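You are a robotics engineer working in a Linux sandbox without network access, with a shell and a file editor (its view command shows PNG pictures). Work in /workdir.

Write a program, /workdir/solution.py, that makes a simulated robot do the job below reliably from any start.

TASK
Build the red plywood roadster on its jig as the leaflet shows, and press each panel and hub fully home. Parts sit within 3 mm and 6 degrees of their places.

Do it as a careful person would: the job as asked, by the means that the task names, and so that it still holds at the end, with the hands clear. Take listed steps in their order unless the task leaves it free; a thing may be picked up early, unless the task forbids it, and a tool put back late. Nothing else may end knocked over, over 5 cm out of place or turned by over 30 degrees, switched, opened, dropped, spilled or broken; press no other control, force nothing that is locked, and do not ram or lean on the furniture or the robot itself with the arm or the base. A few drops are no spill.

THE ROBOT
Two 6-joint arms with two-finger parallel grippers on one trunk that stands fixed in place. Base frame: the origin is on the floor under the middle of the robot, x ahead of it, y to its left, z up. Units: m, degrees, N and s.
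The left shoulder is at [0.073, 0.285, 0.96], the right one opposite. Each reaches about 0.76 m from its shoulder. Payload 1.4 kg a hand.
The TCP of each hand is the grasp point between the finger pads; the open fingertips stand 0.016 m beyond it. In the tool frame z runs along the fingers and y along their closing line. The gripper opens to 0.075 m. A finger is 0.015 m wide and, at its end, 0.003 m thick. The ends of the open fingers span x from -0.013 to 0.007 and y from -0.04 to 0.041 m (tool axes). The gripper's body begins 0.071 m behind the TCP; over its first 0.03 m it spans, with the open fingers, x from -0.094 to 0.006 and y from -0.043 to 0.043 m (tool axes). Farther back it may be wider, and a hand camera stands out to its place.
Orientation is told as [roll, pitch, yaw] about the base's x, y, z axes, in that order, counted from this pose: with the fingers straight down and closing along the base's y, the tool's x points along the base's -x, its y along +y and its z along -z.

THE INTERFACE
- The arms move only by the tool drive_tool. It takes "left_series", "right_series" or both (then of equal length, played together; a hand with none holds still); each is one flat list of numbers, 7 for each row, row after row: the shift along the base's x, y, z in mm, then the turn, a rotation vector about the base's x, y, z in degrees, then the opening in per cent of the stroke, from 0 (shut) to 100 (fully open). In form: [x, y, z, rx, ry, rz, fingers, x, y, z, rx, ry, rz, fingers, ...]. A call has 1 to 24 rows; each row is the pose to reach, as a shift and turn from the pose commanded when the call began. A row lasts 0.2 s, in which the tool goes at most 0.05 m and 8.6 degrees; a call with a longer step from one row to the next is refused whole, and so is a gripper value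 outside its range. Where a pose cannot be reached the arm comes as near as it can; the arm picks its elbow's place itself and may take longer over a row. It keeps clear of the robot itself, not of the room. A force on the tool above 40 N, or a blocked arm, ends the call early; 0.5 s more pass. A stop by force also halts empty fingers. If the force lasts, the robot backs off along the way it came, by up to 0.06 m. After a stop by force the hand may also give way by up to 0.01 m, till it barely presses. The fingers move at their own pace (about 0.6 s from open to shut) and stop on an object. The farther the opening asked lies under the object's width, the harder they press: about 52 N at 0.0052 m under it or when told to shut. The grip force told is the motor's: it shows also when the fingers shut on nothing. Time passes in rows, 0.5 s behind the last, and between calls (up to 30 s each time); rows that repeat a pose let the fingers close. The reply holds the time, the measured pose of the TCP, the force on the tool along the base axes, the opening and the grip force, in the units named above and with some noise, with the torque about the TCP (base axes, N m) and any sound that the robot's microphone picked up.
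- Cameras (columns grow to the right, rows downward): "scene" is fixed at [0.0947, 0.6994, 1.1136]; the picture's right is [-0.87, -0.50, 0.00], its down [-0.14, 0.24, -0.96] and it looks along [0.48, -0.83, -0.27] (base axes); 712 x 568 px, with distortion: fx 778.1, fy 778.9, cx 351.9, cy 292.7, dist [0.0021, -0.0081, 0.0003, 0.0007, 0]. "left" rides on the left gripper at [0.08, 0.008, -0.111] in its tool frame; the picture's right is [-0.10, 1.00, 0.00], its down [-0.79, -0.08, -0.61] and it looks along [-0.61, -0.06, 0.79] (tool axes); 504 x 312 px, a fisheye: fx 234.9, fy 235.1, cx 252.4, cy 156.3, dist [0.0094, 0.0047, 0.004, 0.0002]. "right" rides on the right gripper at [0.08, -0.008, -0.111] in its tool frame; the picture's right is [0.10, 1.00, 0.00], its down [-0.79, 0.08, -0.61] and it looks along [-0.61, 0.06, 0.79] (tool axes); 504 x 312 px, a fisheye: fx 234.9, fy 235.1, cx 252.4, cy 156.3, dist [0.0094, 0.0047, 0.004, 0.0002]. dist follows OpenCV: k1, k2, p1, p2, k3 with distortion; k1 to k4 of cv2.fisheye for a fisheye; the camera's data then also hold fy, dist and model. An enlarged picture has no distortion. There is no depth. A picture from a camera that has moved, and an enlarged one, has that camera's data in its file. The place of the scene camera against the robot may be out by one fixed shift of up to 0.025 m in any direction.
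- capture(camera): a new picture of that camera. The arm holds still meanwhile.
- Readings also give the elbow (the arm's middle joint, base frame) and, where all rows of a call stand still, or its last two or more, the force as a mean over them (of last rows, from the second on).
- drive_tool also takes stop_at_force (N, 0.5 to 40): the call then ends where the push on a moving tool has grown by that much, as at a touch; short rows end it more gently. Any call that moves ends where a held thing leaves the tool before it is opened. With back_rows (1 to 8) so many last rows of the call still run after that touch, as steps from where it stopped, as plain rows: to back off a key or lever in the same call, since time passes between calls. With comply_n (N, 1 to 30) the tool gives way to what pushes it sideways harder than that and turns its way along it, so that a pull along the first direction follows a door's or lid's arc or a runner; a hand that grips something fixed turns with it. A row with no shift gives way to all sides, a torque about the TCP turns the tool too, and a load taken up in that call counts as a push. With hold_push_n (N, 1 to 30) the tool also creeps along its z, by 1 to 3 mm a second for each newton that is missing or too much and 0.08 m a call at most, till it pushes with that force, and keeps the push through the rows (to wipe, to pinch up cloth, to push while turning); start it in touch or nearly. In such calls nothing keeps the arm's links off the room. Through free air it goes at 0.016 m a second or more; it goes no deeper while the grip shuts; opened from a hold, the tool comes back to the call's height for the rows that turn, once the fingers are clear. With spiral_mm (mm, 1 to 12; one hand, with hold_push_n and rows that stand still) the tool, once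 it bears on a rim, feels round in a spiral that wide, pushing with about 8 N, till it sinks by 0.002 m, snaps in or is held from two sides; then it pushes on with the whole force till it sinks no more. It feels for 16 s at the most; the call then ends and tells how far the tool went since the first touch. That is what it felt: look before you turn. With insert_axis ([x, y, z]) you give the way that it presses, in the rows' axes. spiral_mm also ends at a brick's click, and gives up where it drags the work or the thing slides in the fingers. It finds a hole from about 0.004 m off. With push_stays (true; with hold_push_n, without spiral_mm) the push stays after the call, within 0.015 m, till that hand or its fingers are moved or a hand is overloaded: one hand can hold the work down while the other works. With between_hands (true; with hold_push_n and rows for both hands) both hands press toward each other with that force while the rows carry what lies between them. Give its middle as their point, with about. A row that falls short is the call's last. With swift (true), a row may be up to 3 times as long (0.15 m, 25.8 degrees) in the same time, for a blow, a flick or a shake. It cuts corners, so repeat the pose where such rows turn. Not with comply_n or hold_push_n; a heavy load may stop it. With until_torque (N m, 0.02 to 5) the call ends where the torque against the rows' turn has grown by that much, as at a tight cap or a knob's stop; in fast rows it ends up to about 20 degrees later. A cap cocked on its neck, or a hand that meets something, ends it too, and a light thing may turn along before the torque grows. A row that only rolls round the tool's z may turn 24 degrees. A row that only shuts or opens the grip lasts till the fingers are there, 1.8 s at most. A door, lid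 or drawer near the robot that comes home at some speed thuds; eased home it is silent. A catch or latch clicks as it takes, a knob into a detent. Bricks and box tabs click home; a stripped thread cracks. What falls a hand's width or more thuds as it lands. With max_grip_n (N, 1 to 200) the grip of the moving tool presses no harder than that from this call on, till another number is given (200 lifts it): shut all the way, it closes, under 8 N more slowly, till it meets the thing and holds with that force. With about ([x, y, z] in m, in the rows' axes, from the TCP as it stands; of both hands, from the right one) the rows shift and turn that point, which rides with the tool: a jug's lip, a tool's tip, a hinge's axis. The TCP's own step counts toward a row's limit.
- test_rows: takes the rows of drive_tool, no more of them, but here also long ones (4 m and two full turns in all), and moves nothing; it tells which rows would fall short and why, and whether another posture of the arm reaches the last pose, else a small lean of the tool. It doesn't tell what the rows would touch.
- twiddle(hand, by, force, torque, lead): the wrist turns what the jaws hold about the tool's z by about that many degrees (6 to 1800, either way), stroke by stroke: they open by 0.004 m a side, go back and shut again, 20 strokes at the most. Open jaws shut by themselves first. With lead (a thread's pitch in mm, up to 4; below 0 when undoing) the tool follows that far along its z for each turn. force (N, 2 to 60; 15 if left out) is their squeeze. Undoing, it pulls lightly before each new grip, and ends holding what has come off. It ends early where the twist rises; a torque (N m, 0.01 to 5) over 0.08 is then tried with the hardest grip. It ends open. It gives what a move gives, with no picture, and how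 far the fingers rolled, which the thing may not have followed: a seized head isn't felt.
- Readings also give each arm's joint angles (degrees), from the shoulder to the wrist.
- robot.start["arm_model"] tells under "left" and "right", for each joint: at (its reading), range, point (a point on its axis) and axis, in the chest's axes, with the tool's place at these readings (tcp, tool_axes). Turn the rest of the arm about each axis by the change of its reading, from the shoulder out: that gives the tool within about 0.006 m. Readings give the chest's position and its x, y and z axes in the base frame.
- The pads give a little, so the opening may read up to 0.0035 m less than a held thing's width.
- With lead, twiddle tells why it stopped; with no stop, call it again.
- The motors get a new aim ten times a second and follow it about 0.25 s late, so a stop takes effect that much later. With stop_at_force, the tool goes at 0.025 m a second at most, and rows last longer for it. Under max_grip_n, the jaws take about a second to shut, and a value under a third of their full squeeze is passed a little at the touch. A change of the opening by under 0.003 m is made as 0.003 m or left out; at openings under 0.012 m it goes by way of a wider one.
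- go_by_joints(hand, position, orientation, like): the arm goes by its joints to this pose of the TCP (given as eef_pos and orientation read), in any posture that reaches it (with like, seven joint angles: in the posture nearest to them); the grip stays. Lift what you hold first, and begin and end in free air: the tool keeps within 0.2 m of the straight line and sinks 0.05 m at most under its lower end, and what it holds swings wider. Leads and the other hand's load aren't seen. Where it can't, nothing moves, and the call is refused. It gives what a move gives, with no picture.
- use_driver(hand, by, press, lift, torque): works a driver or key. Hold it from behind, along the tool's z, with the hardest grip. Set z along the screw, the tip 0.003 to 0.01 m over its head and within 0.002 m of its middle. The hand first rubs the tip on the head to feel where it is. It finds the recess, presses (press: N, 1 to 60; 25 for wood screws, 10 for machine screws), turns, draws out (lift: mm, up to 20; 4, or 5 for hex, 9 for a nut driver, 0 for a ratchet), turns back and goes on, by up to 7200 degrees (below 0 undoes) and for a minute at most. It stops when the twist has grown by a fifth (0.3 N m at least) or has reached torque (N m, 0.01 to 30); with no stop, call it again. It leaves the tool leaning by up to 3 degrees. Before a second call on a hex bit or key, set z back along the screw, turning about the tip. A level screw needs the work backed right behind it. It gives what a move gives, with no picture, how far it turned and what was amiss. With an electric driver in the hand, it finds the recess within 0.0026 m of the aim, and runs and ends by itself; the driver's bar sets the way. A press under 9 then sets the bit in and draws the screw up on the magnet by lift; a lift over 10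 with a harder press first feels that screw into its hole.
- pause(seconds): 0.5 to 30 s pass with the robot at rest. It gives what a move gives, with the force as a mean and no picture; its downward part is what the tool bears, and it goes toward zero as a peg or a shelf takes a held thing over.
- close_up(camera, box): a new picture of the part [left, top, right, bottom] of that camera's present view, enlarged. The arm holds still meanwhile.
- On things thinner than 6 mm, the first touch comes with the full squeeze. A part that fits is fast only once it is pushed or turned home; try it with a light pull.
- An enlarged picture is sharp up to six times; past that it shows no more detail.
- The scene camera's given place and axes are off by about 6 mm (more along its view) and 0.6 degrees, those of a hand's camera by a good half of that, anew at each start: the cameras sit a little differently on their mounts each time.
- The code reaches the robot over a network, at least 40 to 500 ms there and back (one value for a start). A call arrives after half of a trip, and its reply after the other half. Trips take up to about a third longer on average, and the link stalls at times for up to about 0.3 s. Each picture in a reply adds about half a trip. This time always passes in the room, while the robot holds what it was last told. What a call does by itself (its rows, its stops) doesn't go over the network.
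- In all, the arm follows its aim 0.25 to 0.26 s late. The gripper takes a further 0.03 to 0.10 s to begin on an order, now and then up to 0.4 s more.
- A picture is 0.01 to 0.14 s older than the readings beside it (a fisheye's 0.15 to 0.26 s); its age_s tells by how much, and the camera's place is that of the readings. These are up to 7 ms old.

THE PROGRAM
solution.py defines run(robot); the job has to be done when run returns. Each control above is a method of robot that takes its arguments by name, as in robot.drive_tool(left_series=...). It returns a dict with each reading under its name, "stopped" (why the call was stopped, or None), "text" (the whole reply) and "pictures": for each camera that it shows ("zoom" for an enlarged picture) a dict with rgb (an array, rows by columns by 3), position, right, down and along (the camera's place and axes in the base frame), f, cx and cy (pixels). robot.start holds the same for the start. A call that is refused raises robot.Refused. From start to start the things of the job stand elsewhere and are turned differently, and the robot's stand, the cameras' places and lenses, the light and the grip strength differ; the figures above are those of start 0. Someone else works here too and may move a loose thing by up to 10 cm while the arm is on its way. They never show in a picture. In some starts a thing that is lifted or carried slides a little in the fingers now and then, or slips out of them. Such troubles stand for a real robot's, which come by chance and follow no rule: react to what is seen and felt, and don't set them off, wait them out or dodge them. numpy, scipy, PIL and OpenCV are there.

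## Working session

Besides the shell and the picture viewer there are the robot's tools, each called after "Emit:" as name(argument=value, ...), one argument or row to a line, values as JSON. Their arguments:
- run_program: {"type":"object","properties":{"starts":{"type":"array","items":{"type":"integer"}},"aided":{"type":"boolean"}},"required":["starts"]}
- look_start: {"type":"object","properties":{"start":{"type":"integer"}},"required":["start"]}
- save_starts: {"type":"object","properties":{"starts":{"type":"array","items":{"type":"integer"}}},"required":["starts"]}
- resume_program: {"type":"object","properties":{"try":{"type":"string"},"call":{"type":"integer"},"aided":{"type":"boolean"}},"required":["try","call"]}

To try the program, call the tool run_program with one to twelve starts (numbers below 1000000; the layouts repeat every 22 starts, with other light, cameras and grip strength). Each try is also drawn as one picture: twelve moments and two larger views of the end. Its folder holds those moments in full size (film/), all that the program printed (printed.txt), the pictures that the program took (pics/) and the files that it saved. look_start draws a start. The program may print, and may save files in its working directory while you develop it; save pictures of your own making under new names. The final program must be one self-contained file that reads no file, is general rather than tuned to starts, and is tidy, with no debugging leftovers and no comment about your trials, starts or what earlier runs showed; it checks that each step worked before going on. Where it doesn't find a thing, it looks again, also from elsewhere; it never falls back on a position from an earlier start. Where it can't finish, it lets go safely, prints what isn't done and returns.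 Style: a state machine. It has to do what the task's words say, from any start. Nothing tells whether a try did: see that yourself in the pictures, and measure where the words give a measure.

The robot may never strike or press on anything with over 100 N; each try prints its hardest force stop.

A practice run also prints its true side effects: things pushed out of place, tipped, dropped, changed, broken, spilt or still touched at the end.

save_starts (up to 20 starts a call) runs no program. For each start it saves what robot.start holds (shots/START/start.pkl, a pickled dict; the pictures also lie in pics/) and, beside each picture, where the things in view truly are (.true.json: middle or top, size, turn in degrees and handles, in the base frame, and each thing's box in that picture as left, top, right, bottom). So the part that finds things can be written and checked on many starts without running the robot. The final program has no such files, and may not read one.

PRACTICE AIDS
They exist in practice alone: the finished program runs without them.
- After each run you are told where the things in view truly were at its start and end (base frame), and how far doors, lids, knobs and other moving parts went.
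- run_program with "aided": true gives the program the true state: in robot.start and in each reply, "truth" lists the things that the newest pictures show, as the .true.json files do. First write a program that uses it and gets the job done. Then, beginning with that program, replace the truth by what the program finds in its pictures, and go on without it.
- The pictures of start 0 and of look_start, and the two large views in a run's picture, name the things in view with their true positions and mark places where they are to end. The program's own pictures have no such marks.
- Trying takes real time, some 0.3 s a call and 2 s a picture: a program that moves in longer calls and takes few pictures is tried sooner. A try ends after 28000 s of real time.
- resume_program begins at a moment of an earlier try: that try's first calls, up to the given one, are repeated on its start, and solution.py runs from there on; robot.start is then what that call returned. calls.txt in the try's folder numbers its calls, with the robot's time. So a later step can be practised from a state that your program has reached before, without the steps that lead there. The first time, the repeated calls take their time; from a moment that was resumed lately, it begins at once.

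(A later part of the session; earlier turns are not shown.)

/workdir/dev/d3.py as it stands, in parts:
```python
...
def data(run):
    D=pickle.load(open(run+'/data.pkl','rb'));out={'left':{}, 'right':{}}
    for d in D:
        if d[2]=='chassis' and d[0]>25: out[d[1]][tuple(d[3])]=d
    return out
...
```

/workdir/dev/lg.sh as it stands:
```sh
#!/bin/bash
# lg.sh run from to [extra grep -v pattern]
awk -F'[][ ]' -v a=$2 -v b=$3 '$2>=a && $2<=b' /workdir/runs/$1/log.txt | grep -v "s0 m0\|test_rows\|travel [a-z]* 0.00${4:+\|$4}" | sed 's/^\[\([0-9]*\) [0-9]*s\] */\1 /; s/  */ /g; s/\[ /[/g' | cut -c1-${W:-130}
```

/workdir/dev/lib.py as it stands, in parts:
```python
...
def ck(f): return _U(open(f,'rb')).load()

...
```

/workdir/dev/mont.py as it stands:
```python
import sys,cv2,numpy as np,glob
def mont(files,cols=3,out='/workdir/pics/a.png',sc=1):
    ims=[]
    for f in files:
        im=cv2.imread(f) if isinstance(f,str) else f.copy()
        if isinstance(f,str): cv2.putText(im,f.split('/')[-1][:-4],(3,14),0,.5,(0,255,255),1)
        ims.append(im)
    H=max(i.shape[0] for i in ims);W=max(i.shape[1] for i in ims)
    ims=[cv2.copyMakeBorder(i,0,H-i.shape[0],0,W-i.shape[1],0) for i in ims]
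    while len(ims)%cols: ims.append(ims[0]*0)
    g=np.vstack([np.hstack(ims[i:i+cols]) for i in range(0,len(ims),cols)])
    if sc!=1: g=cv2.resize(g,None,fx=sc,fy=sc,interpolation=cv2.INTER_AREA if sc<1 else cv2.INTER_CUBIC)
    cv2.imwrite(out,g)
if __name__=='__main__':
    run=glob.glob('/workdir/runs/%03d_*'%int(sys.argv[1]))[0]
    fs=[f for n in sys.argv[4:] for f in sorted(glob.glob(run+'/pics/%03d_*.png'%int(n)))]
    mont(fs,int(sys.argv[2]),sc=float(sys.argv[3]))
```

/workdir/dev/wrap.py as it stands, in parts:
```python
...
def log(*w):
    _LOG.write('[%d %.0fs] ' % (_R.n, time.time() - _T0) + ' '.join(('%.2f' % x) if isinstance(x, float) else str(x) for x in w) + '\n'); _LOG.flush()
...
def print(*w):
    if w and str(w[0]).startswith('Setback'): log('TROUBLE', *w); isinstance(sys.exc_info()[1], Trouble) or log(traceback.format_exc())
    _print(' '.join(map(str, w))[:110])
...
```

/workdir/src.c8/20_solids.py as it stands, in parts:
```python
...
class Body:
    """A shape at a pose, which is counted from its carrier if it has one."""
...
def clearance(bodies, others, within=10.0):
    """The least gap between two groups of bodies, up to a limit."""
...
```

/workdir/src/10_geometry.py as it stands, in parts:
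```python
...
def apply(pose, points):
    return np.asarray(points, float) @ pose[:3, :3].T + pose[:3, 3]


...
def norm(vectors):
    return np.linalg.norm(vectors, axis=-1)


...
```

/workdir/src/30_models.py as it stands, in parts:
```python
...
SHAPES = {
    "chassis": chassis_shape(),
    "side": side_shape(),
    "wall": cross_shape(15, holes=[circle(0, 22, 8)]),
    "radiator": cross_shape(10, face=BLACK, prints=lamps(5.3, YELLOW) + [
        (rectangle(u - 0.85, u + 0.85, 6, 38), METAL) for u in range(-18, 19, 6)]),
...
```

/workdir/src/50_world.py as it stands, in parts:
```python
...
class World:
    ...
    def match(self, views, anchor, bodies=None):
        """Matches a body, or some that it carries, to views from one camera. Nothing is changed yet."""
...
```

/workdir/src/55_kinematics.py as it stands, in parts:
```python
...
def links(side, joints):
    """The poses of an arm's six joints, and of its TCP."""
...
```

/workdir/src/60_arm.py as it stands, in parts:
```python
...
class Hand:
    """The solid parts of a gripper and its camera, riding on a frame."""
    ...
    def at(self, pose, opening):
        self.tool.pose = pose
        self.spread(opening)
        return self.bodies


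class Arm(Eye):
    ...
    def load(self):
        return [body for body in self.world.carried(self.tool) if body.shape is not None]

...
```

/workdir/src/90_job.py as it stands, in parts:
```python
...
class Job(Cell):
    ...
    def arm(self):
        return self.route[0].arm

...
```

Emit:
run_program(
  starts=[143,144,145,146,147,148,149,150,151,152,153],
)

```text
start 143: the program ran to its end; ended at 1571 s after 1238 calls; force stops 0; side effects: none; picture: runs/046_start143/film.png
truly, at the start (base frame, m): black road wheel middle [0.355, -0.227, 0.775], turned -91.0 degrees; black road wheel middle [0.353, -0.317, 0.775], turned -91.0 degrees; black road wheel middle [0.397, -0.228, 0.775], turned -91.0 degrees; black road wheel middle [0.395, -0.318, 0.775], turned -91.0 degrees; red body side middle [0.564, 0.218, 0.767], turned -172.0 degrees; red body side middle [0.606, 0.224, 0.767], turned -172.0 degrees; black radiator middle [0.36, 0.242, 0.775], turned -98.0 degrees; red tailboard middle [0.346, 0.143, 0.775], turned -98.0 degrees; pale cross wall middle [0.398, 0.237, 0.775], turned -98.0 degrees; pale cross wall middle [0.384, 0.138, 0.775], turned -98.0 degrees; big windscreen middle [0.435, 0.181, 0.791], turned -98.0 degrees; striped engine cover middle [0.524, -0.155, 0.757], turned -112.0 degrees; red rear deck middle [0.59, -0.382, 0.757], turned -111.0 degrees; pale hub middle [0.314, -0.181, 0.76], turned 89.0 degrees; pale hub middle [0.313, -0.241, 0.76], turned 89.0 degrees; pale hub middle [0.311, -0.301, 0.76], turned 89.0 degrees
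truly, at the end (base frame, m): black road wheel middle [0.527, -0.098, 0.773], turned 179.0 degrees; black road wheel middle [0.387, -0.097, 0.773], turned -1.0 degrees; black road wheel middle [0.388, -0.002, 0.773], turned 179.0 degrees; black road wheel middle [0.528, -0.004, 0.773], turned 179.0 degrees; red body side middle [0.465, -0.018, 0.786], turned -91.0 degrees; red body side middle [0.464, -0.084, 0.786], turned -91.0 degrees; black radiator middle [0.355, -0.049, 0.789], turned -91.0 degrees; red tailboard middle [0.561, -0.052, 0.789], turned -91.0 degrees; pale cross wall middle [0.422, -0.05, 0.789], turned -91.0 degrees; pale cross wall middle [0.504, -0.051, 0.789], turned -91.0 degrees; big windscreen middle [0.449, -0.05, 0.805], turned -91.0 degrees; striped engine cover middle [0.388, -0.05, 0.813], turned -90.0 degrees; red rear deck middle [0.534, -0.051, 0.813], turned -91.0 degrees; pale hub middle [0.387, -0.104, 0.774], turned -1.0 degrees; pale hub middle [0.527, -0.105, 0.774], turned 180.0 degrees
The roadster is built.
calls 1238 real 1680 sim 1570.5

start 144: the program ran to its end; ended at 1891 s after 1374 calls; force stops 0; side effects: none; picture: runs/046_start144/film.png
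truly, at the start (base frame, m): black road wheel middle [0.437, -0.156, 0.775], turned -88.0 degrees; black road wheel middle [0.44, -0.246, 0.775], turned -88.0 degrees; black road wheel middle [0.479, -0.155, 0.775], turned -88.0 degrees; black road wheel middle [0.482, -0.245, 0.775], turned -88.0 degrees; red body side middle [0.554, 0.191, 0.767], turned 179.0 degrees; red body side middle [0.596, 0.19, 0.767], turned 179.0 degrees; black radiator middle [0.365, 0.356, 0.775], turned -87.0 degrees; red tailboard middle [0.37, 0.256, 0.775], turned -87.0 degrees; pale cross wall middle [0.403, 0.358, 0.775], turned -87.0 degrees; pale cross wall middle [0.408, 0.258, 0.775], turned -87.0 degrees; big windscreen middle [0.45, 0.31, 0.791], turned -87.0 degrees; striped engine cover middle [0.604, -0.158, 0.757], turned -98.0 degrees; red rear deck middle [0.604, -0.327, 0.757], turned -87.0 degrees; pale hub middle [0.393, -0.113, 0.76], turned 92.0 degrees; pale hub middle [0.395, -0.173, 0.76], turned 92.0 degrees; pale hub middle [0.397, -0.233, 0.76], turned 92.0 degrees
truly, at the end (base frame, m): black road wheel middle [0.578, 0.046, 0.773], turned 0.0 degrees; black road wheel middle [0.578, -0.048, 0.773], turned 0.0 degrees; black road wheel middle [0.437, -0.048, 0.773], turned -180.0 degrees; black road wheel middle [0.437, 0.046, 0.773], turned -180.0 degrees; red body side middle [0.514, 0.032, 0.786], turned -90.0 degrees; red body side middle [0.514, -0.034, 0.786], turned -90.0 degrees; black radiator middle [0.404, -0.001, 0.789], turned -90.0 degrees; red tailboard middle [0.61, -0.001, 0.789], turned -90.0 degrees; pale cross wall middle [0.471, -0.001, 0.789], turned -90.0 degrees; pale cross wall middle [0.553, -0.001, 0.789], turned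 -90.0 degrees; big windscreen middle [0.499, -0.001, 0.805], turned -90.0 degrees; striped engine cover middle [0.438, -0.001, 0.813], turned -90.0 degrees; red rear deck middle [0.583, -0.001, 0.813], turned -90.0 degrees; pale hub middle [0.437, -0.055, 0.774], turned 0.0 degrees; pale hub middle [0.577, 0.053, 0.774], turned -1.0 degrees; pale hub middle [0.437, 0.053, 0.774], turned 0.0 degrees
Setback in regrasp: the front right wheel is out of reach
The roadster is built.
calls 1374 real 1891 sim 1890.8

start 145: the program ran to its end; ended at 2282 s after 1458 calls; force stops 0; side effects: none; picture: runs/046_start145/film.png
truly, at the start (base frame, m): black road wheel middle [0.431, -0.069, 0.775], turned -83.0 degrees; black road wheel middle [0.442, -0.159, 0.775], turned -83.0 degrees; black road wheel middle [0.473, -0.064, 0.775], turned -83.0 degrees; black road wheel middle [0.484, -0.153, 0.775], turned -83.0 degrees; red body side middle [0.639, 0.381, 0.767], turned 176.0 degrees; red body side middle [0.681, 0.377, 0.767], turned 176.0 degrees; black radiator middle [0.409, 0.381, 0.775], turned -91.0 degrees; red tailboard middle [0.408, 0.281, 0.775], turned -91.0 degrees; pale cross wall middle [0.447, 0.381, 0.775], turned -91.0 degrees; pale cross wall middle [0.446, 0.281, 0.775], turned -91.0 degrees; big windscreen middle [0.491, 0.33, 0.791], turned -91.0 degrees; striped engine cover middle [0.654, -0.019, 0.757], turned -124.0 degrees; red rear deck middle [0.61, -0.114, 0.757], turned -87.0 degrees; pale hub middle [0.384, -0.03, 0.76], turned 97.0 degrees; pale hub middle [0.391, -0.089, 0.76], turned 97.0 degrees; pale hub middle [0.399, -0.149, 0.76], turned 97.0 degrees
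truly, at the end (base frame, m): black road wheel middle [0.579, 0.146, 0.773], turned 0.0 degrees; black road wheel middle [0.439, 0.146, 0.773], turned 0.0 degrees; black road wheel middle [0.578, 0.052, 0.773], turned 0.0 degrees; black road wheel middle [0.438, 0.052, 0.773], turned -180.0 degrees; red body side middle [0.515, 0.066, 0.786], turned -90.0 degrees; red body side middle [0.515, 0.132, 0.786], turned -90.0 degrees; black radiator middle [0.405, 0.099, 0.789], turned -90.0 degrees; red tailboard middle [0.611, 0.099, 0.789], turned -90.0 degrees; pale cross wall middle [0.554, 0.099, 0.789], turned -90.0 degrees; pale cross wall middle [0.472, 0.099, 0.789], turned -90.0 degrees; big windscreen middle [0.5, 0.099, 0.805], turned -90.0 degrees; striped engine cover middle [0.439, 0.099, 0.813], turned -90.0 degrees; red rear deck middle [0.584, 0.099, 0.813], turned -90.0 degrees; pale hub middle [0.578, 0.045, 0.774], turned -180.0 degrees; pale hub middle [0.438, 0.045, 0.774], turned 180.0 degrees
The roadster is built.
calls 1458 real 2184 sim 2281.6

start 146: the program ran to its end; ended at 1673 s after 1360 calls; force stops 0; side effects: none; picture: runs/046_start146/film.png
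truly, at the start (base frame, m): black road wheel middle [0.42, -0.099, 0.775], turned -77.0 degrees; black road wheel middle [0.44, -0.186, 0.775], turned -77.0 degrees; black road wheel middle [0.461, -0.089, 0.775], turned -77.0 degrees; black road wheel middle [0.481, -0.177, 0.775], turned -77.0 degrees; red body side middle [0.586, 0.274, 0.767], turned -164.0 degrees; red body side middle [0.627, 0.285, 0.767], turned -164.0 degrees; black radiator middle [0.415, 0.322, 0.775], turned -98.0 degrees; red tailboard middle [0.401, 0.223, 0.775], turned -98.0 degrees; pale cross wall middle [0.452, 0.316, 0.775], turned -98.0 degrees; pale cross wall middle [0.439, 0.217, 0.775], turned -98.0 degrees; big windscreen middle [0.49, 0.261, 0.791], turned -98.0 degrees; striped engine cover middle [0.638, -0.073, 0.757], turned -97.0 degrees; red rear deck middle [0.629, -0.167, 0.757], turned -116.0 degrees; pale hub middle [0.37, -0.064, 0.76], turned 103.0 degrees; pale hub middle [0.383, -0.123, 0.76], turned 103.0 degrees; pale hub middle [0.396, -0.181, 0.76], turned 103.0 degrees
truly, at the end (base frame, m): black road wheel middle [0.579, 0.096, 0.773], turned -1.0 degrees; black road wheel middle [0.578, 0.001, 0.773], turned 179.0 degrees; black road wheel middle [0.439, 0.098, 0.773], turned -1.0 degrees; black road wheel middle [0.437, 0.003, 0.773], turned 179.0 degrees; red body side middle [0.515, 0.082, 0.786], turned -91.0 degrees; red body side middle [0.514, 0.016, 0.786], turned -91.0 degrees; black radiator middle [0.405, 0.051, 0.789], turned -91.0 degrees; red tailboard middle [0.611, 0.048, 0.789], turned -91.0 degrees; pale cross wall middle [0.554, 0.049, 0.789], turned -91.0 degrees; pale cross wall middle [0.472, 0.05, 0.789], turned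 -91.0 degrees; big windscreen middle [0.5, 0.049, 0.805], turned -91.0 degrees; striped engine cover middle [0.439, 0.05, 0.813], turned -91.0 degrees; red rear deck middle [0.584, 0.048, 0.813], turned -91.0 degrees; pale hub middle [0.577, -0.006, 0.774], turned 171.0 degrees; pale hub middle [0.437, -0.004, 0.774], turned 179.0 degrees
The roadster is built.
calls 1360 real 1810 sim 1672.8

start 147: the program ran to its end; ended at 1830 s after 1367 calls; force stops 0; side effects: none; picture: runs/046_start147/film.png
truly, at the start (base frame, m): black road wheel middle [0.413, -0.114, 0.775], turned -86.0 degrees; black road wheel middle [0.419, -0.204, 0.775], turned -86.0 degrees; black road wheel middle [0.455, -0.111, 0.775], turned -86.0 degrees; black road wheel middle [0.461, -0.201, 0.775], turned -86.0 degrees; red body side middle [0.593, 0.406, 0.767], turned -174.0 degrees; red body side middle [0.635, 0.41, 0.767], turned -174.0 degrees; black radiator middle [0.403, 0.316, 0.775], turned -89.0 degrees; red tailboard middle [0.405, 0.216, 0.775], turned -89.0 degrees; pale cross wall middle [0.441, 0.317, 0.775], turned -89.0 degrees; pale cross wall middle [0.443, 0.217, 0.775], turned -89.0 degrees; big windscreen middle [0.487, 0.268, 0.791], turned -89.0 degrees; striped engine cover middle [0.56, -0.03, 0.757], turned -118.0 degrees; red rear deck middle [0.556, -0.149, 0.757], turned -58.0 degrees; pale hub middle [0.368, -0.073, 0.76], turned 94.0 degrees; pale hub middle [0.372, -0.133, 0.76], turned 94.0 degrees; pale hub middle [0.377, -0.192, 0.76], turned 94.0 degrees
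truly, at the end (base frame, m): black road wheel middle [0.579, 0.146, 0.773], turned 0.0 degrees; black road wheel middle [0.438, 0.147, 0.773], turned -1.0 degrees; black road wheel middle [0.578, 0.052, 0.774], turned 0.0 degrees; black road wheel middle [0.438, 0.053, 0.773], turned 180.0 degrees; red body side middle [0.515, 0.132, 0.786], turned -90.0 degrees; red body side middle [0.515, 0.066, 0.786], turned -90.0 degrees; black radiator middle [0.405, 0.1, 0.789], turned -90.0 degrees; red tailboard middle [0.611, 0.098, 0.789], turned -91.0 degrees; pale cross wall middle [0.472, 0.1, 0.789], turned -91.0 degrees; pale cross wall middle [0.554, 0.099, 0.789], turned -90.0 degrees; big windscreen middle [0.5, 0.099, 0.805], turned -90.0 degrees; striped engine cover middle [0.439, 0.1, 0.813], turned -91.0 degrees; red rear deck middle [0.584, 0.099, 0.813], turned -91.0 degrees; pale hub middle [0.578, 0.045, 0.774], turned 0.0 degrees; pale hub middle [0.579, 0.153, 0.774], turned 179.0 degrees; pale hub middle [0.439, 0.154, 0.774], turned 180.0 degrees
The roadster is built.
calls 1367 real 1886 sim 1829.6

start 148: the program ran to its end; ended at 1951 s after 1255 calls; force stops 0; side effects: big hub is still touched; picture: runs/046_start148/film.png
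truly, at the start (base frame, m): black road wheel middle [0.443, -0.346, 0.775], turned -95.0 degrees; black road wheel middle [0.435, -0.436, 0.775], turned -95.0 degrees; black road wheel middle [0.484, -0.35, 0.775], turned -95.0 degrees; black road wheel middle [0.477, -0.439, 0.775], turned -95.0 degrees; red body side middle [0.605, 0.164, 0.767], turned 177.0 degrees; red body side middle [0.647, 0.162, 0.767], turned 177.0 degrees; black radiator middle [0.396, 0.243, 0.775], turned -90.0 degrees; red tailboard middle [0.396, 0.143, 0.775], turned -90.0 degrees; pale cross wall middle [0.434, 0.243, 0.775], turned -90.0 degrees; pale cross wall middle [0.434, 0.143, 0.775], turned -90.0 degrees; big windscreen middle [0.479, 0.193, 0.791], turned -90.0 degrees; striped engine cover middle [0.585, -0.222, 0.757], turned -110.0 degrees; red rear deck middle [0.588, -0.327, 0.757], turned -80.0 degrees; pale hub middle [0.404, -0.298, 0.76], turned 85.0 degrees; pale hub middle [0.399, -0.358, 0.76], turned 85.0 degrees; pale hub middle [0.395, -0.418, 0.76], turned 85.0 degrees
truly, at the end (base frame, m): black road wheel middle [0.577, -0.05, 0.773], turned -178.0 degrees; black road wheel middle [0.579, -0.145, 0.773], turned 2.0 degrees; black road wheel middle [0.436, -0.046, 0.773], turned 2.0 degrees; black road wheel middle [0.44, -0.15, 0.773], turned 2.0 degrees; red body side middle [0.514, -0.067, 0.786], turned -88.0 degrees; red body side middle [0.516, -0.133, 0.786], turned -88.0 degrees; black radiator middle [0.405, -0.104, 0.789], turned -88.0 degrees; red tailboard middle [0.611, -0.096, 0.789], turned -88.0 degrees; pale cross wall middle [0.472, -0.101, 0.789], turned -88.0 degrees; pale cross wall middle [0.554, -0.098, 0.789], turned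 -88.0 degrees; big windscreen middle [0.5, -0.1, 0.805], turned -88.0 degrees; striped engine cover middle [0.439, -0.103, 0.813], turned -88.0 degrees; red rear deck middle [0.584, -0.097, 0.813], turned -88.0 degrees; pale hub middle [0.58, -0.151, 0.774], turned -178.0 degrees; pale hub middle [0.384, -0.301, 1.182], turned -144.0 degrees; pale hub middle [0.391, -0.478, 0.76], turned -95.0 degrees
Setback in insert: the front left hub is out of sight
Setback in carry: the hub cannot be brought to its place as it is held
Setback in carry: the hub cannot be brought to its place as it is held
Setback in recover: there is no room to put the hub down
Setback in carry: the hub cannot be brought to its place as it is held
Setback in carry: the hub cannot be brought to its place as it is held
Setback in recover: there is no room to put the hub down
Setback in carry: the hub cannot be brought to its place as it is held
Setback in give_up: there is no room to put the hub down
Not done: front left hub, front right hub
calls 1255 real 1854 sim 1940.5

start 149: the program ran to its end; ended at 987 s after 770 calls; force stops 0; side effects: none; picture: runs/046_start149/film.png
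truly, at the start (base frame, m): black road wheel middle [0.382, -0.181, 0.775], turned -81.0 degrees; black road wheel middle [0.395, -0.27, 0.775], turned -81.0 degrees; black road wheel middle [0.423, -0.175, 0.775], turned -81.0 degrees; black road wheel middle [0.437, -0.264, 0.775], turned -81.0 degrees; red body side middle [0.534, 0.301, 0.767], turned -159.0 degrees; red body side middle [0.573, 0.316, 0.767], turned -159.0 degrees; black radiator middle [0.34, 0.416, 0.775], turned -99.0 degrees; red tailboard middle [0.325, 0.317, 0.775], turned -99.0 degrees; pale cross wall middle [0.378, 0.41, 0.775], turned -99.0 degrees; pale cross wall middle [0.362, 0.311, 0.775], turned -99.0 degrees; big windscreen middle [0.414, 0.354, 0.791], turned -99.0 degrees; striped engine cover middle [0.558, -0.13, 0.757], turned -58.0 degrees; red rear deck middle [0.528, -0.312, 0.757], turned -76.0 degrees; pale hub middle [0.333, -0.143, 0.76], turned 99.0 degrees; pale hub middle [0.342, -0.203, 0.76], turned 99.0 degrees; pale hub middle [0.351, -0.262, 0.76], turned 99.0 degrees
truly, at the end (base frame, m): black road wheel middle [0.382, -0.181, 0.775], turned -81.0 degrees; black road wheel middle [0.395, -0.27, 0.775], turned -81.0 degrees; black road wheel middle [0.423, -0.175, 0.775], turned -81.0 degrees; black road wheel middle [0.437, -0.264, 0.775], turned -81.0 degrees; red body side middle [0.465, 0.083, 0.786], turned -90.0 degrees; red body side middle [0.466, 0.017, 0.786], turned -90.0 degrees; black radiator middle [0.356, 0.049, 0.789], turned -90.0 degrees; red tailboard middle [0.562, 0.051, 0.789], turned -90.0 degrees; pale cross wall middle [0.505, 0.051, 0.789], turned -90.0 degrees; pale cross wall middle [0.423, 0.05, 0.789], turned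 -90.0 degrees; big windscreen middle [0.36, -0.46, 0.748], turned -34.0 degrees; striped engine cover middle [0.389, 0.05, 0.813], turned -90.0 degrees; red rear deck middle [0.535, 0.051, 0.813], turned -90.0 degrees; pale hub middle [0.333, -0.143, 0.76], turned 99.0 degrees; pale hub middle [0.342, -0.203, 0.76], turned 99.0 degrees; pale hub middle [0.351, -0.262, 0.76], turned 99.0 degrees
Setback in offer: the left arm stopped: stopped in row 14 (left hand): the held thing left the tool; the comma
Setback in hand_over: the fingers missed the windscreen
Setback in hand_over: the fingers missed the windscreen
Setback in hand_over: the fingers missed the windscreen
Setback in hand_over: the fingers missed the windscreen
Setback in hand_over: the fingers missed the windscreen
Setback in hand_over: no grasp on the windscreen will do
Setback in hand_over: the fingers missed the windscreen
Not done: windscreen, rear left wheel, rear right wheel, front left wheel, front right wheel, rear left hub, r
calls 770 real 979 sim 986.8

start 150: the program ran to its end; ended at 2022 s after 1425 calls; force stops 0; side effects: none; picture: runs/046_start150/film.png
truly, at the start (base frame, m): black road wheel middle [0.485, -0.211, 0.775], turned -82.0 degrees; black road wheel middle [0.497, -0.3, 0.775], turned -82.0 degrees; black road wheel middle [0.526, -0.205, 0.775], turned -82.0 degrees; black road wheel middle [0.539, -0.294, 0.775], turned -82.0 degrees; red body side middle [0.621, 0.192, 0.767], turned 178.0 degrees; red body side middle [0.663, 0.19, 0.767], turned 178.0 degrees; black radiator middle [0.469, 0.359, 0.775], turned -92.0 degrees; red tailboard middle [0.466, 0.259, 0.775], turned -92.0 degrees; pale cross wall middle [0.507, 0.358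, 0.775], turned -92.0 degrees; pale cross wall middle [0.504, 0.258, 0.775], turned -92.0 degrees; big windscreen middle [0.55, 0.306, 0.791], turned -92.0 degrees; striped engine cover middle [0.636, -0.135, 0.757], turned -68.0 degrees; red rear deck middle [0.757, -0.286, 0.757], turned -98.0 degrees; pale hub middle [0.437, -0.172, 0.76], turned 98.0 degrees; pale hub middle [0.445, -0.231, 0.76], turned 98.0 degrees; pale hub middle [0.453, -0.291, 0.76], turned 98.0 degrees
truly, at the end (base frame, m): black road wheel middle [0.629, 0.047, 0.773], turned -1.0 degrees; black road wheel middle [0.627, -0.048, 0.773], turned -1.0 degrees; black road wheel middle [0.489, 0.048, 0.773], turned -1.0 degrees; black road wheel middle [0.487, -0.047, 0.773], turned 179.0 degrees; red body side middle [0.564, -0.034, 0.786], turned -91.0 degrees; red body side middle [0.565, 0.032, 0.786], turned -91.0 degrees; black radiator middle [0.455, 0.001, 0.789], turned -91.0 degrees; red tailboard middle [0.661, -0.002, 0.789], turned -91.0 degrees; pale cross wall middle [0.604, -0.001, 0.789], turned -91.0 degrees; pale cross wall middle [0.522, 0.0, 0.789], turned -90.0 degrees; big windscreen middle [0.549, 0.0, 0.805], turned -91.0 degrees; striped engine cover middle [0.488, 0.0, 0.813], turned -91.0 degrees; red rear deck middle [0.634, -0.001, 0.813], turned -91.0 degrees; pale hub middle [0.488, 0.054, 0.774], turned 0.0 degrees; pale hub middle [0.628, 0.053, 0.774], turned -1.0 degrees; pale hub middle [0.627, -0.055, 0.774], turned -180.0 degrees
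The roadster is built.
calls 1425 real 1997 sim 2022.2

start 151: the program ran to its end; ended at 2119 s after 1466 calls; force stops 0; side effects: none; picture: runs/046_start151/film.png
truly, at the start (base frame, m): black road wheel middle [0.496, -0.281, 0.775], turned -88.0 degrees; black road wheel middle [0.499, -0.371, 0.775], turned -88.0 degrees; black road wheel middle [0.538, -0.279, 0.775], turned -88.0 degrees; black road wheel middle [0.541, -0.369, 0.775], turned -88.0 degrees; red body side middle [0.677, 0.13, 0.767], turned 175.0 degrees; red body side middle [0.718, 0.126, 0.767], turned 175.0 degrees; black radiator middle [0.458, 0.169, 0.775], turned -98.0 degrees; red tailboard middle [0.443, 0.07, 0.775], turned -98.0 degrees; pale cross wall middle [0.496, 0.163, 0.775], turned -98.0 degrees; pale cross wall middle [0.481, 0.064, 0.775], turned -98.0 degrees; big windscreen middle [0.532, 0.107, 0.791], turned -98.0 degrees; striped engine cover middle [0.688, -0.217, 0.757], turned -65.0 degrees; red rear deck middle [0.714, -0.33, 0.757], turned -97.0 degrees; pale hub middle [0.452, -0.238, 0.76], turned 92.0 degrees; pale hub middle [0.454, -0.298, 0.76], turned 92.0 degrees; pale hub middle [0.457, -0.358, 0.76], turned 92.0 degrees
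truly, at the end (base frame, m): black road wheel middle [0.628, -0.148, 0.773], turned 179.0 degrees; black road wheel middle [0.629, -0.054, 0.773], turned -1.0 degrees; black road wheel middle [0.488, -0.052, 0.773], turned 179.0 degrees; black road wheel middle [0.487, -0.147, 0.773], turned 179.0 degrees; red body side middle [0.564, -0.134, 0.786], turned -91.0 degrees; red body side middle [0.565, -0.068, 0.786], turned -91.0 degrees; black radiator middle [0.455, -0.1, 0.789], turned -91.0 degrees; red tailboard middle [0.661, -0.102, 0.789], turned -91.0 degrees; pale cross wall middle [0.522, -0.1, 0.789], turned -91.0 degrees; pale cross wall middle [0.604, -0.101, 0.789], turned -91.0 degrees; big windscreen middle [0.55, -0.101, 0.805], turned -91.0 degrees; striped engine cover middle [0.489, -0.1, 0.813], turned -91.0 degrees; red rear deck middle [0.634, -0.101, 0.813], turned -91.0 degrees; pale hub middle [0.627, -0.155, 0.774], turned 180.0 degrees; pale hub middle [0.629, -0.047, 0.774], turned -1.0 degrees; pale hub middle [0.487, -0.154, 0.774], turned -1.0 degrees
The roadster is built.
calls 1466 real 2060 sim 2119.2

start 152: the program ran to its end; ended at 2264 s after 1365 calls; force stops 0; side effects: none; picture: runs/046_start152/film.png
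truly, at the start (base frame, m): black road wheel middle [0.445, -0.241, 0.775], turned -87.0 degrees; black road wheel middle [0.45, -0.331, 0.775], turned -87.0 degrees; black road wheel middle [0.487, -0.239, 0.775], turned -87.0 degrees; black road wheel middle [0.491, -0.329, 0.775], turned -87.0 degrees; red body side middle [0.593, 0.25, 0.767], turned 162.0 degrees; red body side middle [0.633, 0.238, 0.767], turned 162.0 degrees; black radiator middle [0.419, 0.264, 0.775], turned -88.0 degrees; red tailboard middle [0.422, 0.164, 0.775], turned -88.0 degrees; pale cross wall middle [0.457, 0.265, 0.775], turned -88.0 degrees; pale cross wall middle [0.46, 0.165, 0.775], turned -88.0 degrees; big windscreen middle [0.503, 0.217, 0.791], turned -88.0 degrees; striped engine cover middle [0.628, -0.121, 0.757], turned -77.0 degrees; red rear deck middle [0.62, -0.285, 0.757], turned -125.0 degrees; pale hub middle [0.402, -0.198, 0.76], turned 93.0 degrees; pale hub middle [0.404, -0.258, 0.76], turned 93.0 degrees; pale hub middle [0.407, -0.318, 0.76], turned 93.0 degrees
truly, at the end (base frame, m): black road wheel middle [0.579, 0.046, 0.773], turned 0.0 degrees; black road wheel middle [0.578, -0.048, 0.773], turned 180.0 degrees; black road wheel middle [0.438, 0.047, 0.773], turned 180.0 degrees; black road wheel middle [0.437, -0.048, 0.773], turned 0.0 degrees; red body side middle [0.515, 0.032, 0.786], turned -90.0 degrees; red body side middle [0.514, -0.034, 0.786], turned -90.0 degrees; black radiator middle [0.405, 0.0, 0.789], turned -90.0 degrees; red tailboard middle [0.611, -0.001, 0.789], turned -90.0 degrees; pale cross wall middle [0.472, 0.0, 0.789], turned -91.0 degrees; pale cross wall middle [0.554, -0.001, 0.789], turned -90.0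 degrees; big windscreen middle [0.499, -0.001, 0.805], turned -91.0 degrees; striped engine cover middle [0.438, 0.0, 0.813], turned -91.0 degrees; red rear deck middle [0.584, -0.001, 0.813], turned -90.0 degrees; pale hub middle [0.437, -0.054, 0.774], turned -1.0 degrees; pale hub middle [0.578, 0.053, 0.774], turned -177.0 degrees; pale hub middle [0.577, -0.055, 0.774], turned -85.0 degrees
The roadster is built.
calls 1365 real 2115 sim 2264.2

start 153: the program ran to its end; ended at 163 s after 117 calls; force stops 0; side effects: big side is still touched; picture: runs/046_start153/film.png
truly, at the start (base frame, m): black road wheel middle [0.418, -0.245, 0.775], turned -93.0 degrees; black road wheel middle [0.414, -0.335, 0.775], turned -93.0 degrees; black road wheel middle [0.46, -0.247, 0.775], turned -93.0 degrees; black road wheel middle [0.456, -0.337, 0.775], turned -93.0 degrees; red body side middle [0.623, 0.27, 0.767], turned -174.0 degrees; red body side middle [0.665, 0.275, 0.767], turned -174.0 degrees; black radiator middle [0.4, 0.305, 0.775], turned -103.0 degrees; red tailboard middle [0.378, 0.208, 0.775], turned -103.0 degrees; pale cross wall middle [0.437, 0.297, 0.775], turned -103.0 degrees; pale cross wall middle [0.415, 0.2, 0.775], turned -103.0 degrees; big windscreen middle [0.47, 0.239, 0.791], turned -103.0 degrees; striped engine cover middle [0.547, -0.215, 0.757], turned -75.0 degrees; red rear deck middle [0.556, -0.346, 0.757], turned -110.0 degrees; pale hub middle [0.378, -0.198, 0.76], turned 87.0 degrees; pale hub middle [0.375, -0.258, 0.76], turned 87.0 degrees; pale hub middle [0.373, -0.318, 0.76], turned 87.0 degrees
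truly, at the end (base frame, m): black road wheel middle [0.418, -0.245, 0.775], turned -93.0 degrees; black road wheel middle [0.414, -0.335, 0.775], turned -93.0 degrees; black road wheel middle [0.46, -0.247, 0.775], turned -93.0 degrees; black road wheel middle [0.456, -0.337, 0.775], turned -93.0 degrees; red body side middle [0.395, -0.007, 0.892], turned -128.0 degrees; red body side middle [0.665, 0.275, 0.767], turned -174.0 degrees; black radiator middle [0.4, 0.305, 0.775], turned -103.0 degrees; red tailboard middle [0.378, 0.208, 0.775], turned -103.0 degrees; pale cross wall middle [0.437, 0.297, 0.775], turned -103.0 degrees; pale cross wall middle [0.415, 0.2, 0.775], turned -103.0 degrees; big windscreen middle [0.47, 0.239, 0.791], turned -103.0 degrees; striped engine cover middle [0.547, -0.215, 0.757], turned -75.0 degrees; red rear deck middle [0.556, -0.346, 0.757], turned -110.0 degrees; pale hub middle [0.378, -0.198, 0.76], turned 87.0 degrees; pale hub middle [0.375, -0.258, 0.76], turned 87.0 degrees; pale hub middle [0.373, -0.318, 0.76], turned 87.0 degrees
Setback in hand_over: the right arm stopped: time: 116.7
Setback in recover: the right arm stopped: time: 120.0
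Setback in hand_over: the right arm stopped: time: 141.2
Setback in hand_over: the right arm stopped: time: 145.5
Setback in hand_over: the right arm stopped: time: 149.8
Setback in hand_over: the right arm stopped: time: 154.1
Setback in hand_over: no grasp on the side will do
Setback in hand_over: the right arm stopped: time: 160.7
Setback in give_up: go_by_joints was refused: it found no way there; nothing moved
Setback in finish: go_by_joints was refused: it found no way there; nothing moved
Not done: left side, right side, rear wall, front wall, tailboard, radiator, rear deck, engine cover, windscre
calls 115 real 230 sim 160.7
```

```bash
cd /workdir; W=330 dev/lg.sh 046_start153 40 117 "see" | head -48
```

```text
47 servo l [-0. -0.4 0. -0. -0. 0.1] -> [-0. -0.4 0. -0. -0. 0.1] n 0
58 servo l [0. -0.8 -6.1 0. 0.1 -0.1] -> [-0.4 -1.2 -0.7 0.1 0.2 -0.1] n 8
59 == width 59.30 60.60 [0.49 0.75 0.88 -0.1 -0.34 0.07]
61 STATE carry left side t=98
63 held off plan by [-0.08 -0.1 0.43 0.65 -0.28 0.06]
63 ['left', 'right', 'right'] 17.56
63 STATE hand_over left side t=98
75 !! drive_tool None ['right hand out of reach, approached as far as the arm can: row 1 (row 1: the arm would meet the other arm; short by 0.006 m and 1.0 degrees)']
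75 TROUBLE Setback in hand_over: the right arm stopped: time: 116.7
75 STATE recover left side t=117
78 !! drive_tool None ['right hand out of reach, approached as far as the arm can: row 1 (row 1: the arm would meet the other arm; short by 0.003 m and 0.0 degrees)']
78 TROUBLE Setback in recover: the right arm stopped: time: 120.0
78 STATE recover left side t=120
81 STATE carry left side t=125
83 held off plan by [-0.01 0.11 -0.01 -0.31 0. -0.01]
83 ['left', 'right', 'right'] 17.51
83 STATE hand_over left side t=125
93 !! drive_tool None ['right hand out of reach, approached as far as the arm can: row 15 (row 15: the arm would meet the other arm; short by 0.004 m and 1.0 degrees)']
93 TROUBLE Setback in hand_over: the right arm stopped: time: 141.2
93 STATE recover left side t=141
93 STATE carry left side t=141
95 held off plan by [0.02 -0.01 0. -0.03 0.03 0.02]
95 ['left', 'right', 'right'] 17.67
95 STATE hand_over left side t=141
98 !! drive_tool None ['right hand out of reach, approached as far as the arm can: row 1 (row 1: the arm would meet the other arm; short by 0.014 m and 2.0 degrees)']
98 TROUBLE Setback in hand_over: the right arm stopped: time: 145.5
98 STATE recover left side t=146
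98 STATE carry left side t=146
100 held off plan by [0. 0. 0. -0.01 0.01 0. ]
100 ['left', 'right', 'right'] 17.62
100 STATE hand_over left side t=146
103 !! drive_tool None ['right hand out of reach, approached as far as the arm can: row 1 (row 1: the arm would meet the other arm; short by 0.014 m and 2.0 degrees)']
103 TROUBLE Setback in hand_over: the right arm stopped: time: 149.8
103 STATE recover left side t=150
103 STATE carry left side t=150
105 held off plan by [0.01 -0.02 0.03 -0.02 0.01 0.01]
105 ['left', 'right', 'right'] 17.52
105 STATE hand_over left side t=150
108 !! drive_tool None ['right hand out of reach, approached as far as the arm can: row 1 (row 1: the arm would meet the other arm; short by 0.014 m and 2.0 degrees)']
108 TROUBLE Setback in hand_over: the right arm stopped: time: 154.1
108 STATE recover left side t=154
108 STATE carry left side t=154
110 held off plan by [-0. 0. -0.01 0. 0.01 0. ]
110 ['left', 'right', 'right'] 17.48
110 STATE hand_over left side t=154
110 TROUBLE Setback in hand_over: no grasp on the side will do
110 STATE recover left side t=154
110 STATE carry left side t=154
```

```bash
cd /workdir/dev; cat lib.py | head -40; cat > v2.py <<'EOF'
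from lib import *
import glob,re
def bodies(side,j,w):
    h=Hand(Body('g',None),side); L=links(side,j)
    return h.at(L[-1],w)+[Body(n,SHAPES[n],p) for n,p in zip(("upper arm","forearm","wrist"),L[1:])]
def table(jl,jr,wl,wr):
    A,B=bodies(1,jl,wl),bodies(-1,jr,wr)
    r=sorted((round(float(clearance([a],[b],60)),1),a.name,b.name) for a in A for b in B)
    return r[:3]
if __name__=='__main__':
  for run in sys.argv[1:]:
    D=[d for d in pickle.load(open(run+'/data.pkl','rb')) if d[2]=='send']
    st=[(int(m[1]),m[2],m[3]) for m in (re.match(r'\[(\d+) \d+s\] STATE (\w+) (.*) t=',l) for l in open(run+'/log.txt')) if m]
    for (n,s,name),(n2,s2,_) in zip(st,st[1:]):
        if s=='hand_over':
            job=ck('%s/ck%04d.pkl'%(run,n))[1]
            if job.state!='hand_over': continue
            J={a.name:a.joints for a in job.rig.arms}; best=None
            W={h.arm.name:h.grasp.width for h in job.route[:2]}; W[job.route[1].arm.name]=job.route[1].grasp.opening
            for d in D:
                if n<d[0]<=n2:
                    J[d[1]]=d[5]
                    if d[1]==job.route[1].arm.name:
                        t=table(J['left'],J['right'],W['left'],W['right'])
                        if best is None or t[0]<best[0]: best=t
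            print(run[-12:],n,name,s2,best)
EOF
OMP_NUM_THREADS=1 timeout 550 python3 v2.py ../runs/046_start1{53,43,44,45,46,47,50,51} | awk '{ $1=substr($1,10); print }' | cut -c1-150 | sort -t'(' -k2,2n | head -24
```

```text
# loads the src files for offline work
import sys,json,os,glob,pickle,time
sys.path.insert(0,'/workdir/dev')
from mont import mont
UPTO=os.environ.get('UPTO','99')
for _f in sorted(glob.glob('/workdir/src/*.py')):
    if os.path.basename(_f)[:2]<=UPTO: exec(compile(open(_f).read(),_f,'exec'))
np.set_printoptions(precision=2,suppress=True,linewidth=170)
def ld(f):
    c=json.load(open(f[:-4]+'.json'))
    for k in ('position','right','down','along'): c[k]=np.array(c[k])
    c['rgb']=cv2.imread(f)[:,:,::-1].copy();return c
def campose(c):
    U,_,Vt=np.linalg.svd(np.array([c['right'],c['down'],c['along']]).T)
    T=np.eye(4);T[:3,:3]=U@Vt;T[:3,3]=np.array(c['position'])*1000;return T
def mkview(f,cam=None):
    c=ld(f);v=View(c,cam or Body('cam',None,campose(c)));v.raw=c['rgb'];return v
def overlay(view,scene,bodies,sc=2,col=(0,255,255),raw=None):
    im=cv2.resize(np.ascontiguousarray((view.raw if raw is None else raw)[:,:,::-1]).astype('u1'),None,fx=sc,fy=sc,interpolation=cv2.INTER_CUBIC)
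    o=view.camera.pose[:3,3]
    if not bodies: return im
    pts=np.vstack([apply(b.pose,b.shape.points) for b in bodies]);px=view.project(pts);k=view.shows(px,0)
    pts,px=pts[k],px[k];k=cast(scene,o,unit(pts-o))[0]>norm(pts-o)-.4
    for u,v in px[k]: cv2.circle(im,(int(((u+.5)*sc-.5)*16),int(((v+.5)*sc-.5)*16)),9,col,-1,cv2.LINE_AA,4)
    return im
def truth(s):
    th={}
    for cam in ('scene','left','right'):
        for t in json.load(open(f'/workdir/shots/{s}/pics/000_{cam}.true.json'))['things']: th[(t['name'],tuple(t['centre']))]=t
    return list(th.values())
def racks(s):
    th=truth(s);g=lambda n:[t for t in th if n in t['name']];c=lambda n:np.mean([t['centre'] for t in g(n)],0)*1000
    o={}
    o['side rack']=shift(*c('body side')[:2],740)@turn([0,0,g('body side')[0]['yaw']+180])
    o['panel rack']=shift(*c('cross wall')[:2],740)@turn([0,0,g('cross wall')[0]['yaw']+90])
    o['wheel rack']=shift(*c('road wheel')[:2],740)@turn([0,0,g('road wheel')[0]['yaw']+90])@shift(-21,0,0)
    o['engine cover']=shift(c('engine'))@turn([0,0,g('engine')[0]['yaw']+90])
    o['rear deck']=shift(c('rear deck'))@turn([0,0,g('rear deck')[0]['yaw']+90])
    return o

150 1142 rear right hub carry [(-1.5, 'thumb', 'thumb'), (1.0, 'finger', 'thumb'), (10.6, 'finger', 'finger')]
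153 100 left side recover None
153 105 left side recover None
153 112 left side give_up None
153 95 left side recover None
147 1091 rear right hub carry [(1.8, 'thumb', 'finger'), (3.7, 'finger', 'finger'), (8.3, 'thumb', 'thumb')]
147 1190 front left hub carry [(2.4, 'thumb', 'finger'), (3.8, 'thumb', 'thumb'), (5.8, 'finger', 'finger')]
151 1103 rear left hub carry [(2.7, 'finger', 'thumb'), (5.4, 'finger', 'finger'), (8.0, 'thumb', 'finger')]
144 971 rear left hub carry [(2.8, 'thumb', 'thumb'), (5.5, 'thumb', 'finger'), (8.5, 'finger', 'thumb')]
150 1114 rear right hub carry [(2.9, 'thumb', 'thumb'), (7.5, 'finger', 'thumb'), (10.7, 'thumb', 'finger')]
150 998 rear left hub carry [(4.3, 'finger', 'finger'), (9.5, 'thumb', 'finger'), (9.7, 'finger', 'thumb')]
147 1277 front right hub carry [(4.4, 'finger', 'finger'), (5.3, 'finger', 'thumb'), (5.9, 'thumb', 'finger')]
143 119 right side carry [(5.4, 'wrist', 'thumb'), (14.8, 'wrist', 'palm'), (19.9, 'wrist', 'finger')]
151 61 left side carry [(7.0, 'finger', 'thumb'), (8.2, 'palm', 'thumb'), (9.3, 'finger', 'finger')]
147 168 right side carry [(7.3, 'wrist', 'thumb'), (20.3, 'wrist', 'palm'), (21.1, 'wrist', 'finger')]
150 170 right side carry [(7.3, 'wrist', 'thumb'), (19.4, 'finger', 'finger'), (19.4, 'finger', 'thumb')]
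145 574 rear deck carry [(7.5, 'finger', 'finger'), (12.4, 'thumb', 'finger'), (28.1, 'finger', 'palm')]
146 1166 front left hub carry [(7.5, 'finger', 'finger'), (10.2, 'finger', 'thumb'), (11.4, 'thumb', 'finger')]
150 53 left side carry [(8.4, 'wrist', 'thumb'), (29.2, 'wrist', 'palm'), (32.4, 'finger', 'finger')]
147 53 left side carry [(9.0, 'wrist', 'thumb'), (24.0, 'finger', 'finger'), (24.4, 'wrist', 'palm')]
145 184 right side carry [(9.2, 'wrist', 'thumb'), (19.9, 'wrist', 'finger'), (22.7, 'finger', 'finger')]
153 63 left side recover [(9.4, 'wrist', 'finger'), (16.4, 'wrist', 'palm'), (27.5, 'wrist', 'wrist')]
151 203 right side carry [(10.0, 'wrist', 'mount'), (14.3, 'palm', 'mount'), (25.2, 'thumb', 'thumb')]
146 123 right side carry [(10.4, 'wrist', 'thumb'), (33.7, 'wrist', 'palm'), (40.0, 'wrist', 'finger')]
```

```bash
cd /workdir/dev; cat > v3.py <<'EOF'
from lib import *
import glob,re
def segs(side,j):
    L=links(side,j); P=L[:,:3,3]; T=L[-1]
    return dict(fore=(P[2],P[3]),wr=(P[3],P[4]),motor=(P[4],apply(T,(-44,0,-100))),palm=(apply(T,(-44,-30,-80)),apply(T,(-44,30,-80))),cam=(apply(T,(87,0,-120)),)*2)
def table(jl,jr):
    A,B=segs(1,jl),segs(-1,jr); o={}
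    for a,p in A.items():
        for b,q in B.items():
            k='-'.join(sorted((a,b))); o[k]=min(o.get(k,999),norm(np.linspace(*p,12)[:,None]-np.linspace(*q,12)).min())
    return o
rows=[]
for run in sys.argv[1:]:
    try: D=[d for d in pickle.load(open(run+'/data.pkl','rb')) if d[2]=='send']
    except Exception: continue
    st=[(int(m[1]),m[2],m[3]) for m in (re.match(r'\[(\d+) \d+s\] STATE (\w+) (.*) t=',l) for l in open(run+'/log.txt')) if m]
    bad=[int(l[1:].split()[0]) for l in open(run+'/log.txt') if 'would meet the other' in l and 'drive_tool' in l]
    for (n,s,name),(n2,s2,_) in zip(st,st[1:]):
        if s=='hand_over':
            J={}; best={}
            for d in D:
                if d[0]<=n2:
                    J[d[1]]=d[5]
                    if d[0]>n and len(J)==2:
                        for k,v in table(J['left'],J['right']).items(): best[k]=min(best.get(k,999),v)
            if best: rows.append((run[8:],n,name,any(n<b<=n2 for b in bad),best))
print(len(rows))
for k in rows[0][4]:
    ok=sorted(r[4][k] for r in rows if not r[3]); print(k,np.round(ok[:5]),'BAD',[(r[0][-3:],round(r[4][k])) for r in rows if r[3]][:3])
EOF
OMP_NUM_THREADS=1 timeout 550 python3 v3.py ../runs/04[1-6]_start*; grep -l "would meet the other" ../runs/0[34]*/log.txt
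```

```text
200
fore-fore [190. 195. 196. 198. 203.] BAD [('153', 207), ('153', 505)]
fore-wr [178. 182. 187. 188. 188.] BAD [('153', 180), ('153', 481)]
fore-motor [176. 181. 187. 187. 188.] BAD [('153', 178), ('153', 460)]
fore-palm [166. 166. 166. 167. 171.] BAD [('153', 167), ('153', 427)]
cam-fore [126. 141. 143. 150. 152.] BAD [('153', 196), ('153', 428)]
wr-wr [170. 177. 182. 184. 185.] BAD [('153', 179), ('153', 481)]
motor-wr [156. 159. 159. 160. 162.] BAD [('153', 164), ('153', 460)]
palm-wr [131. 136. 138. 143. 143.] BAD [('153', 138), ('153', 427)]
cam-wr [ 88.  98. 103. 105. 118.] BAD [('153', 155), ('153', 434)]
motor-motor [133. 134. 135. 135. 136.] BAD [('153', 163), ('153', 488)]
motor-palm [ 97. 103. 103. 105. 105.] BAD [('153', 133), ('153', 455)]
cam-motor [84. 88. 89. 90. 90.] BAD [('153', 142), ('153', 406)]
palm-palm [81. 83. 83. 85. 86.] BAD [('153', 122), ('153', 477)]
cam-palm [58. 62. 72. 73. 77.] BAD [('153', 116), ('153', 378)]
cam-cam [ 54.  86. 101. 118. 122.] BAD [('153', 161), ('153', 353)]
../runs/034_start7/log.txt
../runs/046_start153/log.txt
```

```bash
cd /workdir/dev; cat > v4.py <<'EOF'
from lib import *
from v2 import table
for f in sorted(glob.glob('../runs/046_start153/ck0*.pkl'))[-16:]:
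    job=ck(f)[1]; l,r=job.rig.arms
    print(f[-10:],job.state,l.joints.round(1),r.joints.round(1),round(r.width),r.way_out and len(r.way_out),table(l.joints,r.joints,l.width,r.width)[:2])
EOF
python3 v4.py; sed -n '66,99p' ../runs/046_start153/calls.txt | tr '\n' ';'; grep "would meet the other" ../runs/034_start7/log.txt | cut -c1-260 | head -3
```

```text
ck0063.pkl hand_over [-4.3 52.2 66.2 31.8 91.4  1.2] [ -0.2 -10.5  71.5  68.1  89.7  -0.1] 12 [] [(60.0, 'finger', 'finger'), (60.0, 'finger', 'forearm')]
ck0075.pkl recover [ 32.9  15.3 109.9  45.1  80.9  93.8] [ 37.7  24.3  80.8  48.3  91.  -25.9] 53 2 [(8.9, 'wrist', 'finger'), (15.6, 'wrist', 'palm')]
ck0078.pkl recover [ 32.9  15.3 109.9  45.1  80.9  93.8] [ 37.7  24.2  80.8  48.3  90.9 -25.9] 53 1 [(9.2, 'wrist', 'finger'), (15.6, 'wrist', 'palm')]
ck0081.pkl carry [ 32.9  15.3 109.9  45.1  80.9  93.8] [ 37.7  21.8  79.9  52.2  90.9 -25.9] 53 [] [(7.5, 'wrist', 'finger'), (14.4, 'wrist', 'palm')]
ck0083.pkl hand_over [ 32.9  15.3 109.9  45.1  80.9  93.8] [ 37.7  21.8  79.9  52.2  90.9 -25.9] 53 [] [(7.5, 'wrist', 'finger'), (14.4, 'wrist', 'palm')]
ck0093.pkl carry [ 32.8  16.1 109.2  45.   80.7  93.8] [ 36.9  25.2  79.   49.2  90.6 -26.7] 53 [] [(11.9, 'wrist', 'finger'), (19.2, 'wrist', 'palm')]
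ck0095.pkl hand_over [ 32.8  16.1 109.2  45.   80.7  93.8] [ 36.9  25.2  79.   49.2  90.6 -26.7] 53 [] [(11.9, 'wrist', 'finger'), (19.2, 'wrist', 'palm')]
ck0098.pkl carry [ 32.8  16.  109.2  45.   80.7  93.8] [ 36.9  25.2  79.   49.2  90.6 -26.7] 53 [] [(11.7, 'wrist', 'finger'), (19.4, 'wrist', 'palm')]
ck0100.pkl hand_over [ 32.8  16.  109.2  45.   80.7  93.8] [ 36.9  25.2  79.   49.2  90.6 -26.7] 53 [] [(11.7, 'wrist', 'finger'), (19.4, 'wrist', 'palm')]
ck0103.pkl carry [ 32.8  16.  109.2  45.   80.7  93.8] [ 36.9  25.2  79.   49.2  90.6 -26.7] 53 [] [(11.7, 'wrist', 'finger'), (19.4, 'wrist', 'palm')]
ck0105.pkl hand_over [ 32.8  16.  109.2  45.   80.7  93.8] [ 36.9  25.2  79.   49.2  90.6 -26.7] 53 [] [(11.7, 'wrist', 'finger'), (19.4, 'wrist', 'palm')]
ck0108.pkl carry [ 32.8  16.  109.2  45.   80.7  93.8] [ 36.9  25.2  79.   49.2  90.6 -26.7] 53 [] [(11.7, 'wrist', 'finger'), (19.4, 'wrist', 'palm')]
ck0110.pkl carry [ 32.8  16.  109.2  45.   80.7  93.8] [ 36.9  25.2  79.   49.2  90.6 -26.7] 53 [] [(11.7, 'wrist', 'finger'), (19.4, 'wrist', 'palm')]
ck0112.pkl hand_over [ 32.8  16.  109.2  45.   80.7  93.8] [ 36.9  25.2  79.   49.2  90.6 -26.7] 53 [] [(11.7, 'wrist', 'finger'), (19.4, 'wrist', 'palm')]
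ck0115.pkl report [ 32.8  16.  109.2  45.   80.6  93.8] [ 36.9  25.2  79.   49.2  90.6 -26.7] 53 [] [(11.7, 'wrist', 'finger'), (19.4, 'wrist', 'palm')]
15_end.pkl None [ 32.8  16.  109.2  45.   80.6  93.8] [ 36.9  25.2  79.   49.2  90.6 -26.7] 53 [] [(11.7, 'wrist', 'finger'), (19.4, 'wrist', 'palm')]
66 107.7 s drive_tool;67 107.9 s close_up;68 108.2 s close_up;69 110.3 s drive_tool;70 110.6 s test_rows;71 114.5 s drive_tool;72 114.7 s capture;73 115.0 s close_up;74 115.3 s close_up;75 116.7 s drive_tool;76 117.6 s go_by_joints;77 119.1 s drive_tool;78 120.0 s drive_tool;79 120.9 s go_by_joints;80 122.4 s drive_tool;81 125.2 s drive_tool;82 125.4 s close_up;83 125.6 s close_up;84 127.7 s test_rows;85 131.4 s drive_tool;86 132.3 s go_by_joints;87 132.5 s test_rows;88 134.8 s drive_tool;89 135.1 s close_up;90 135.3 s close_up;91 137.2 s drive_tool;92 137.4 s test_rows;93 141.2 s drive_tool;94 141.4 s close_up;95 141.7 s close_up;96 144.4 s go_by_joints;97 144.6 s test_rows;98 145.5 s drive_tool;99 145.7 s close_up;[178 282s] !! drive_tool None ['right hand out of reach, approached as far as the arm can: row 23 (row 23: the arm would meet the other arm; short by 0.01 m and 4.0 degrees)']
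```

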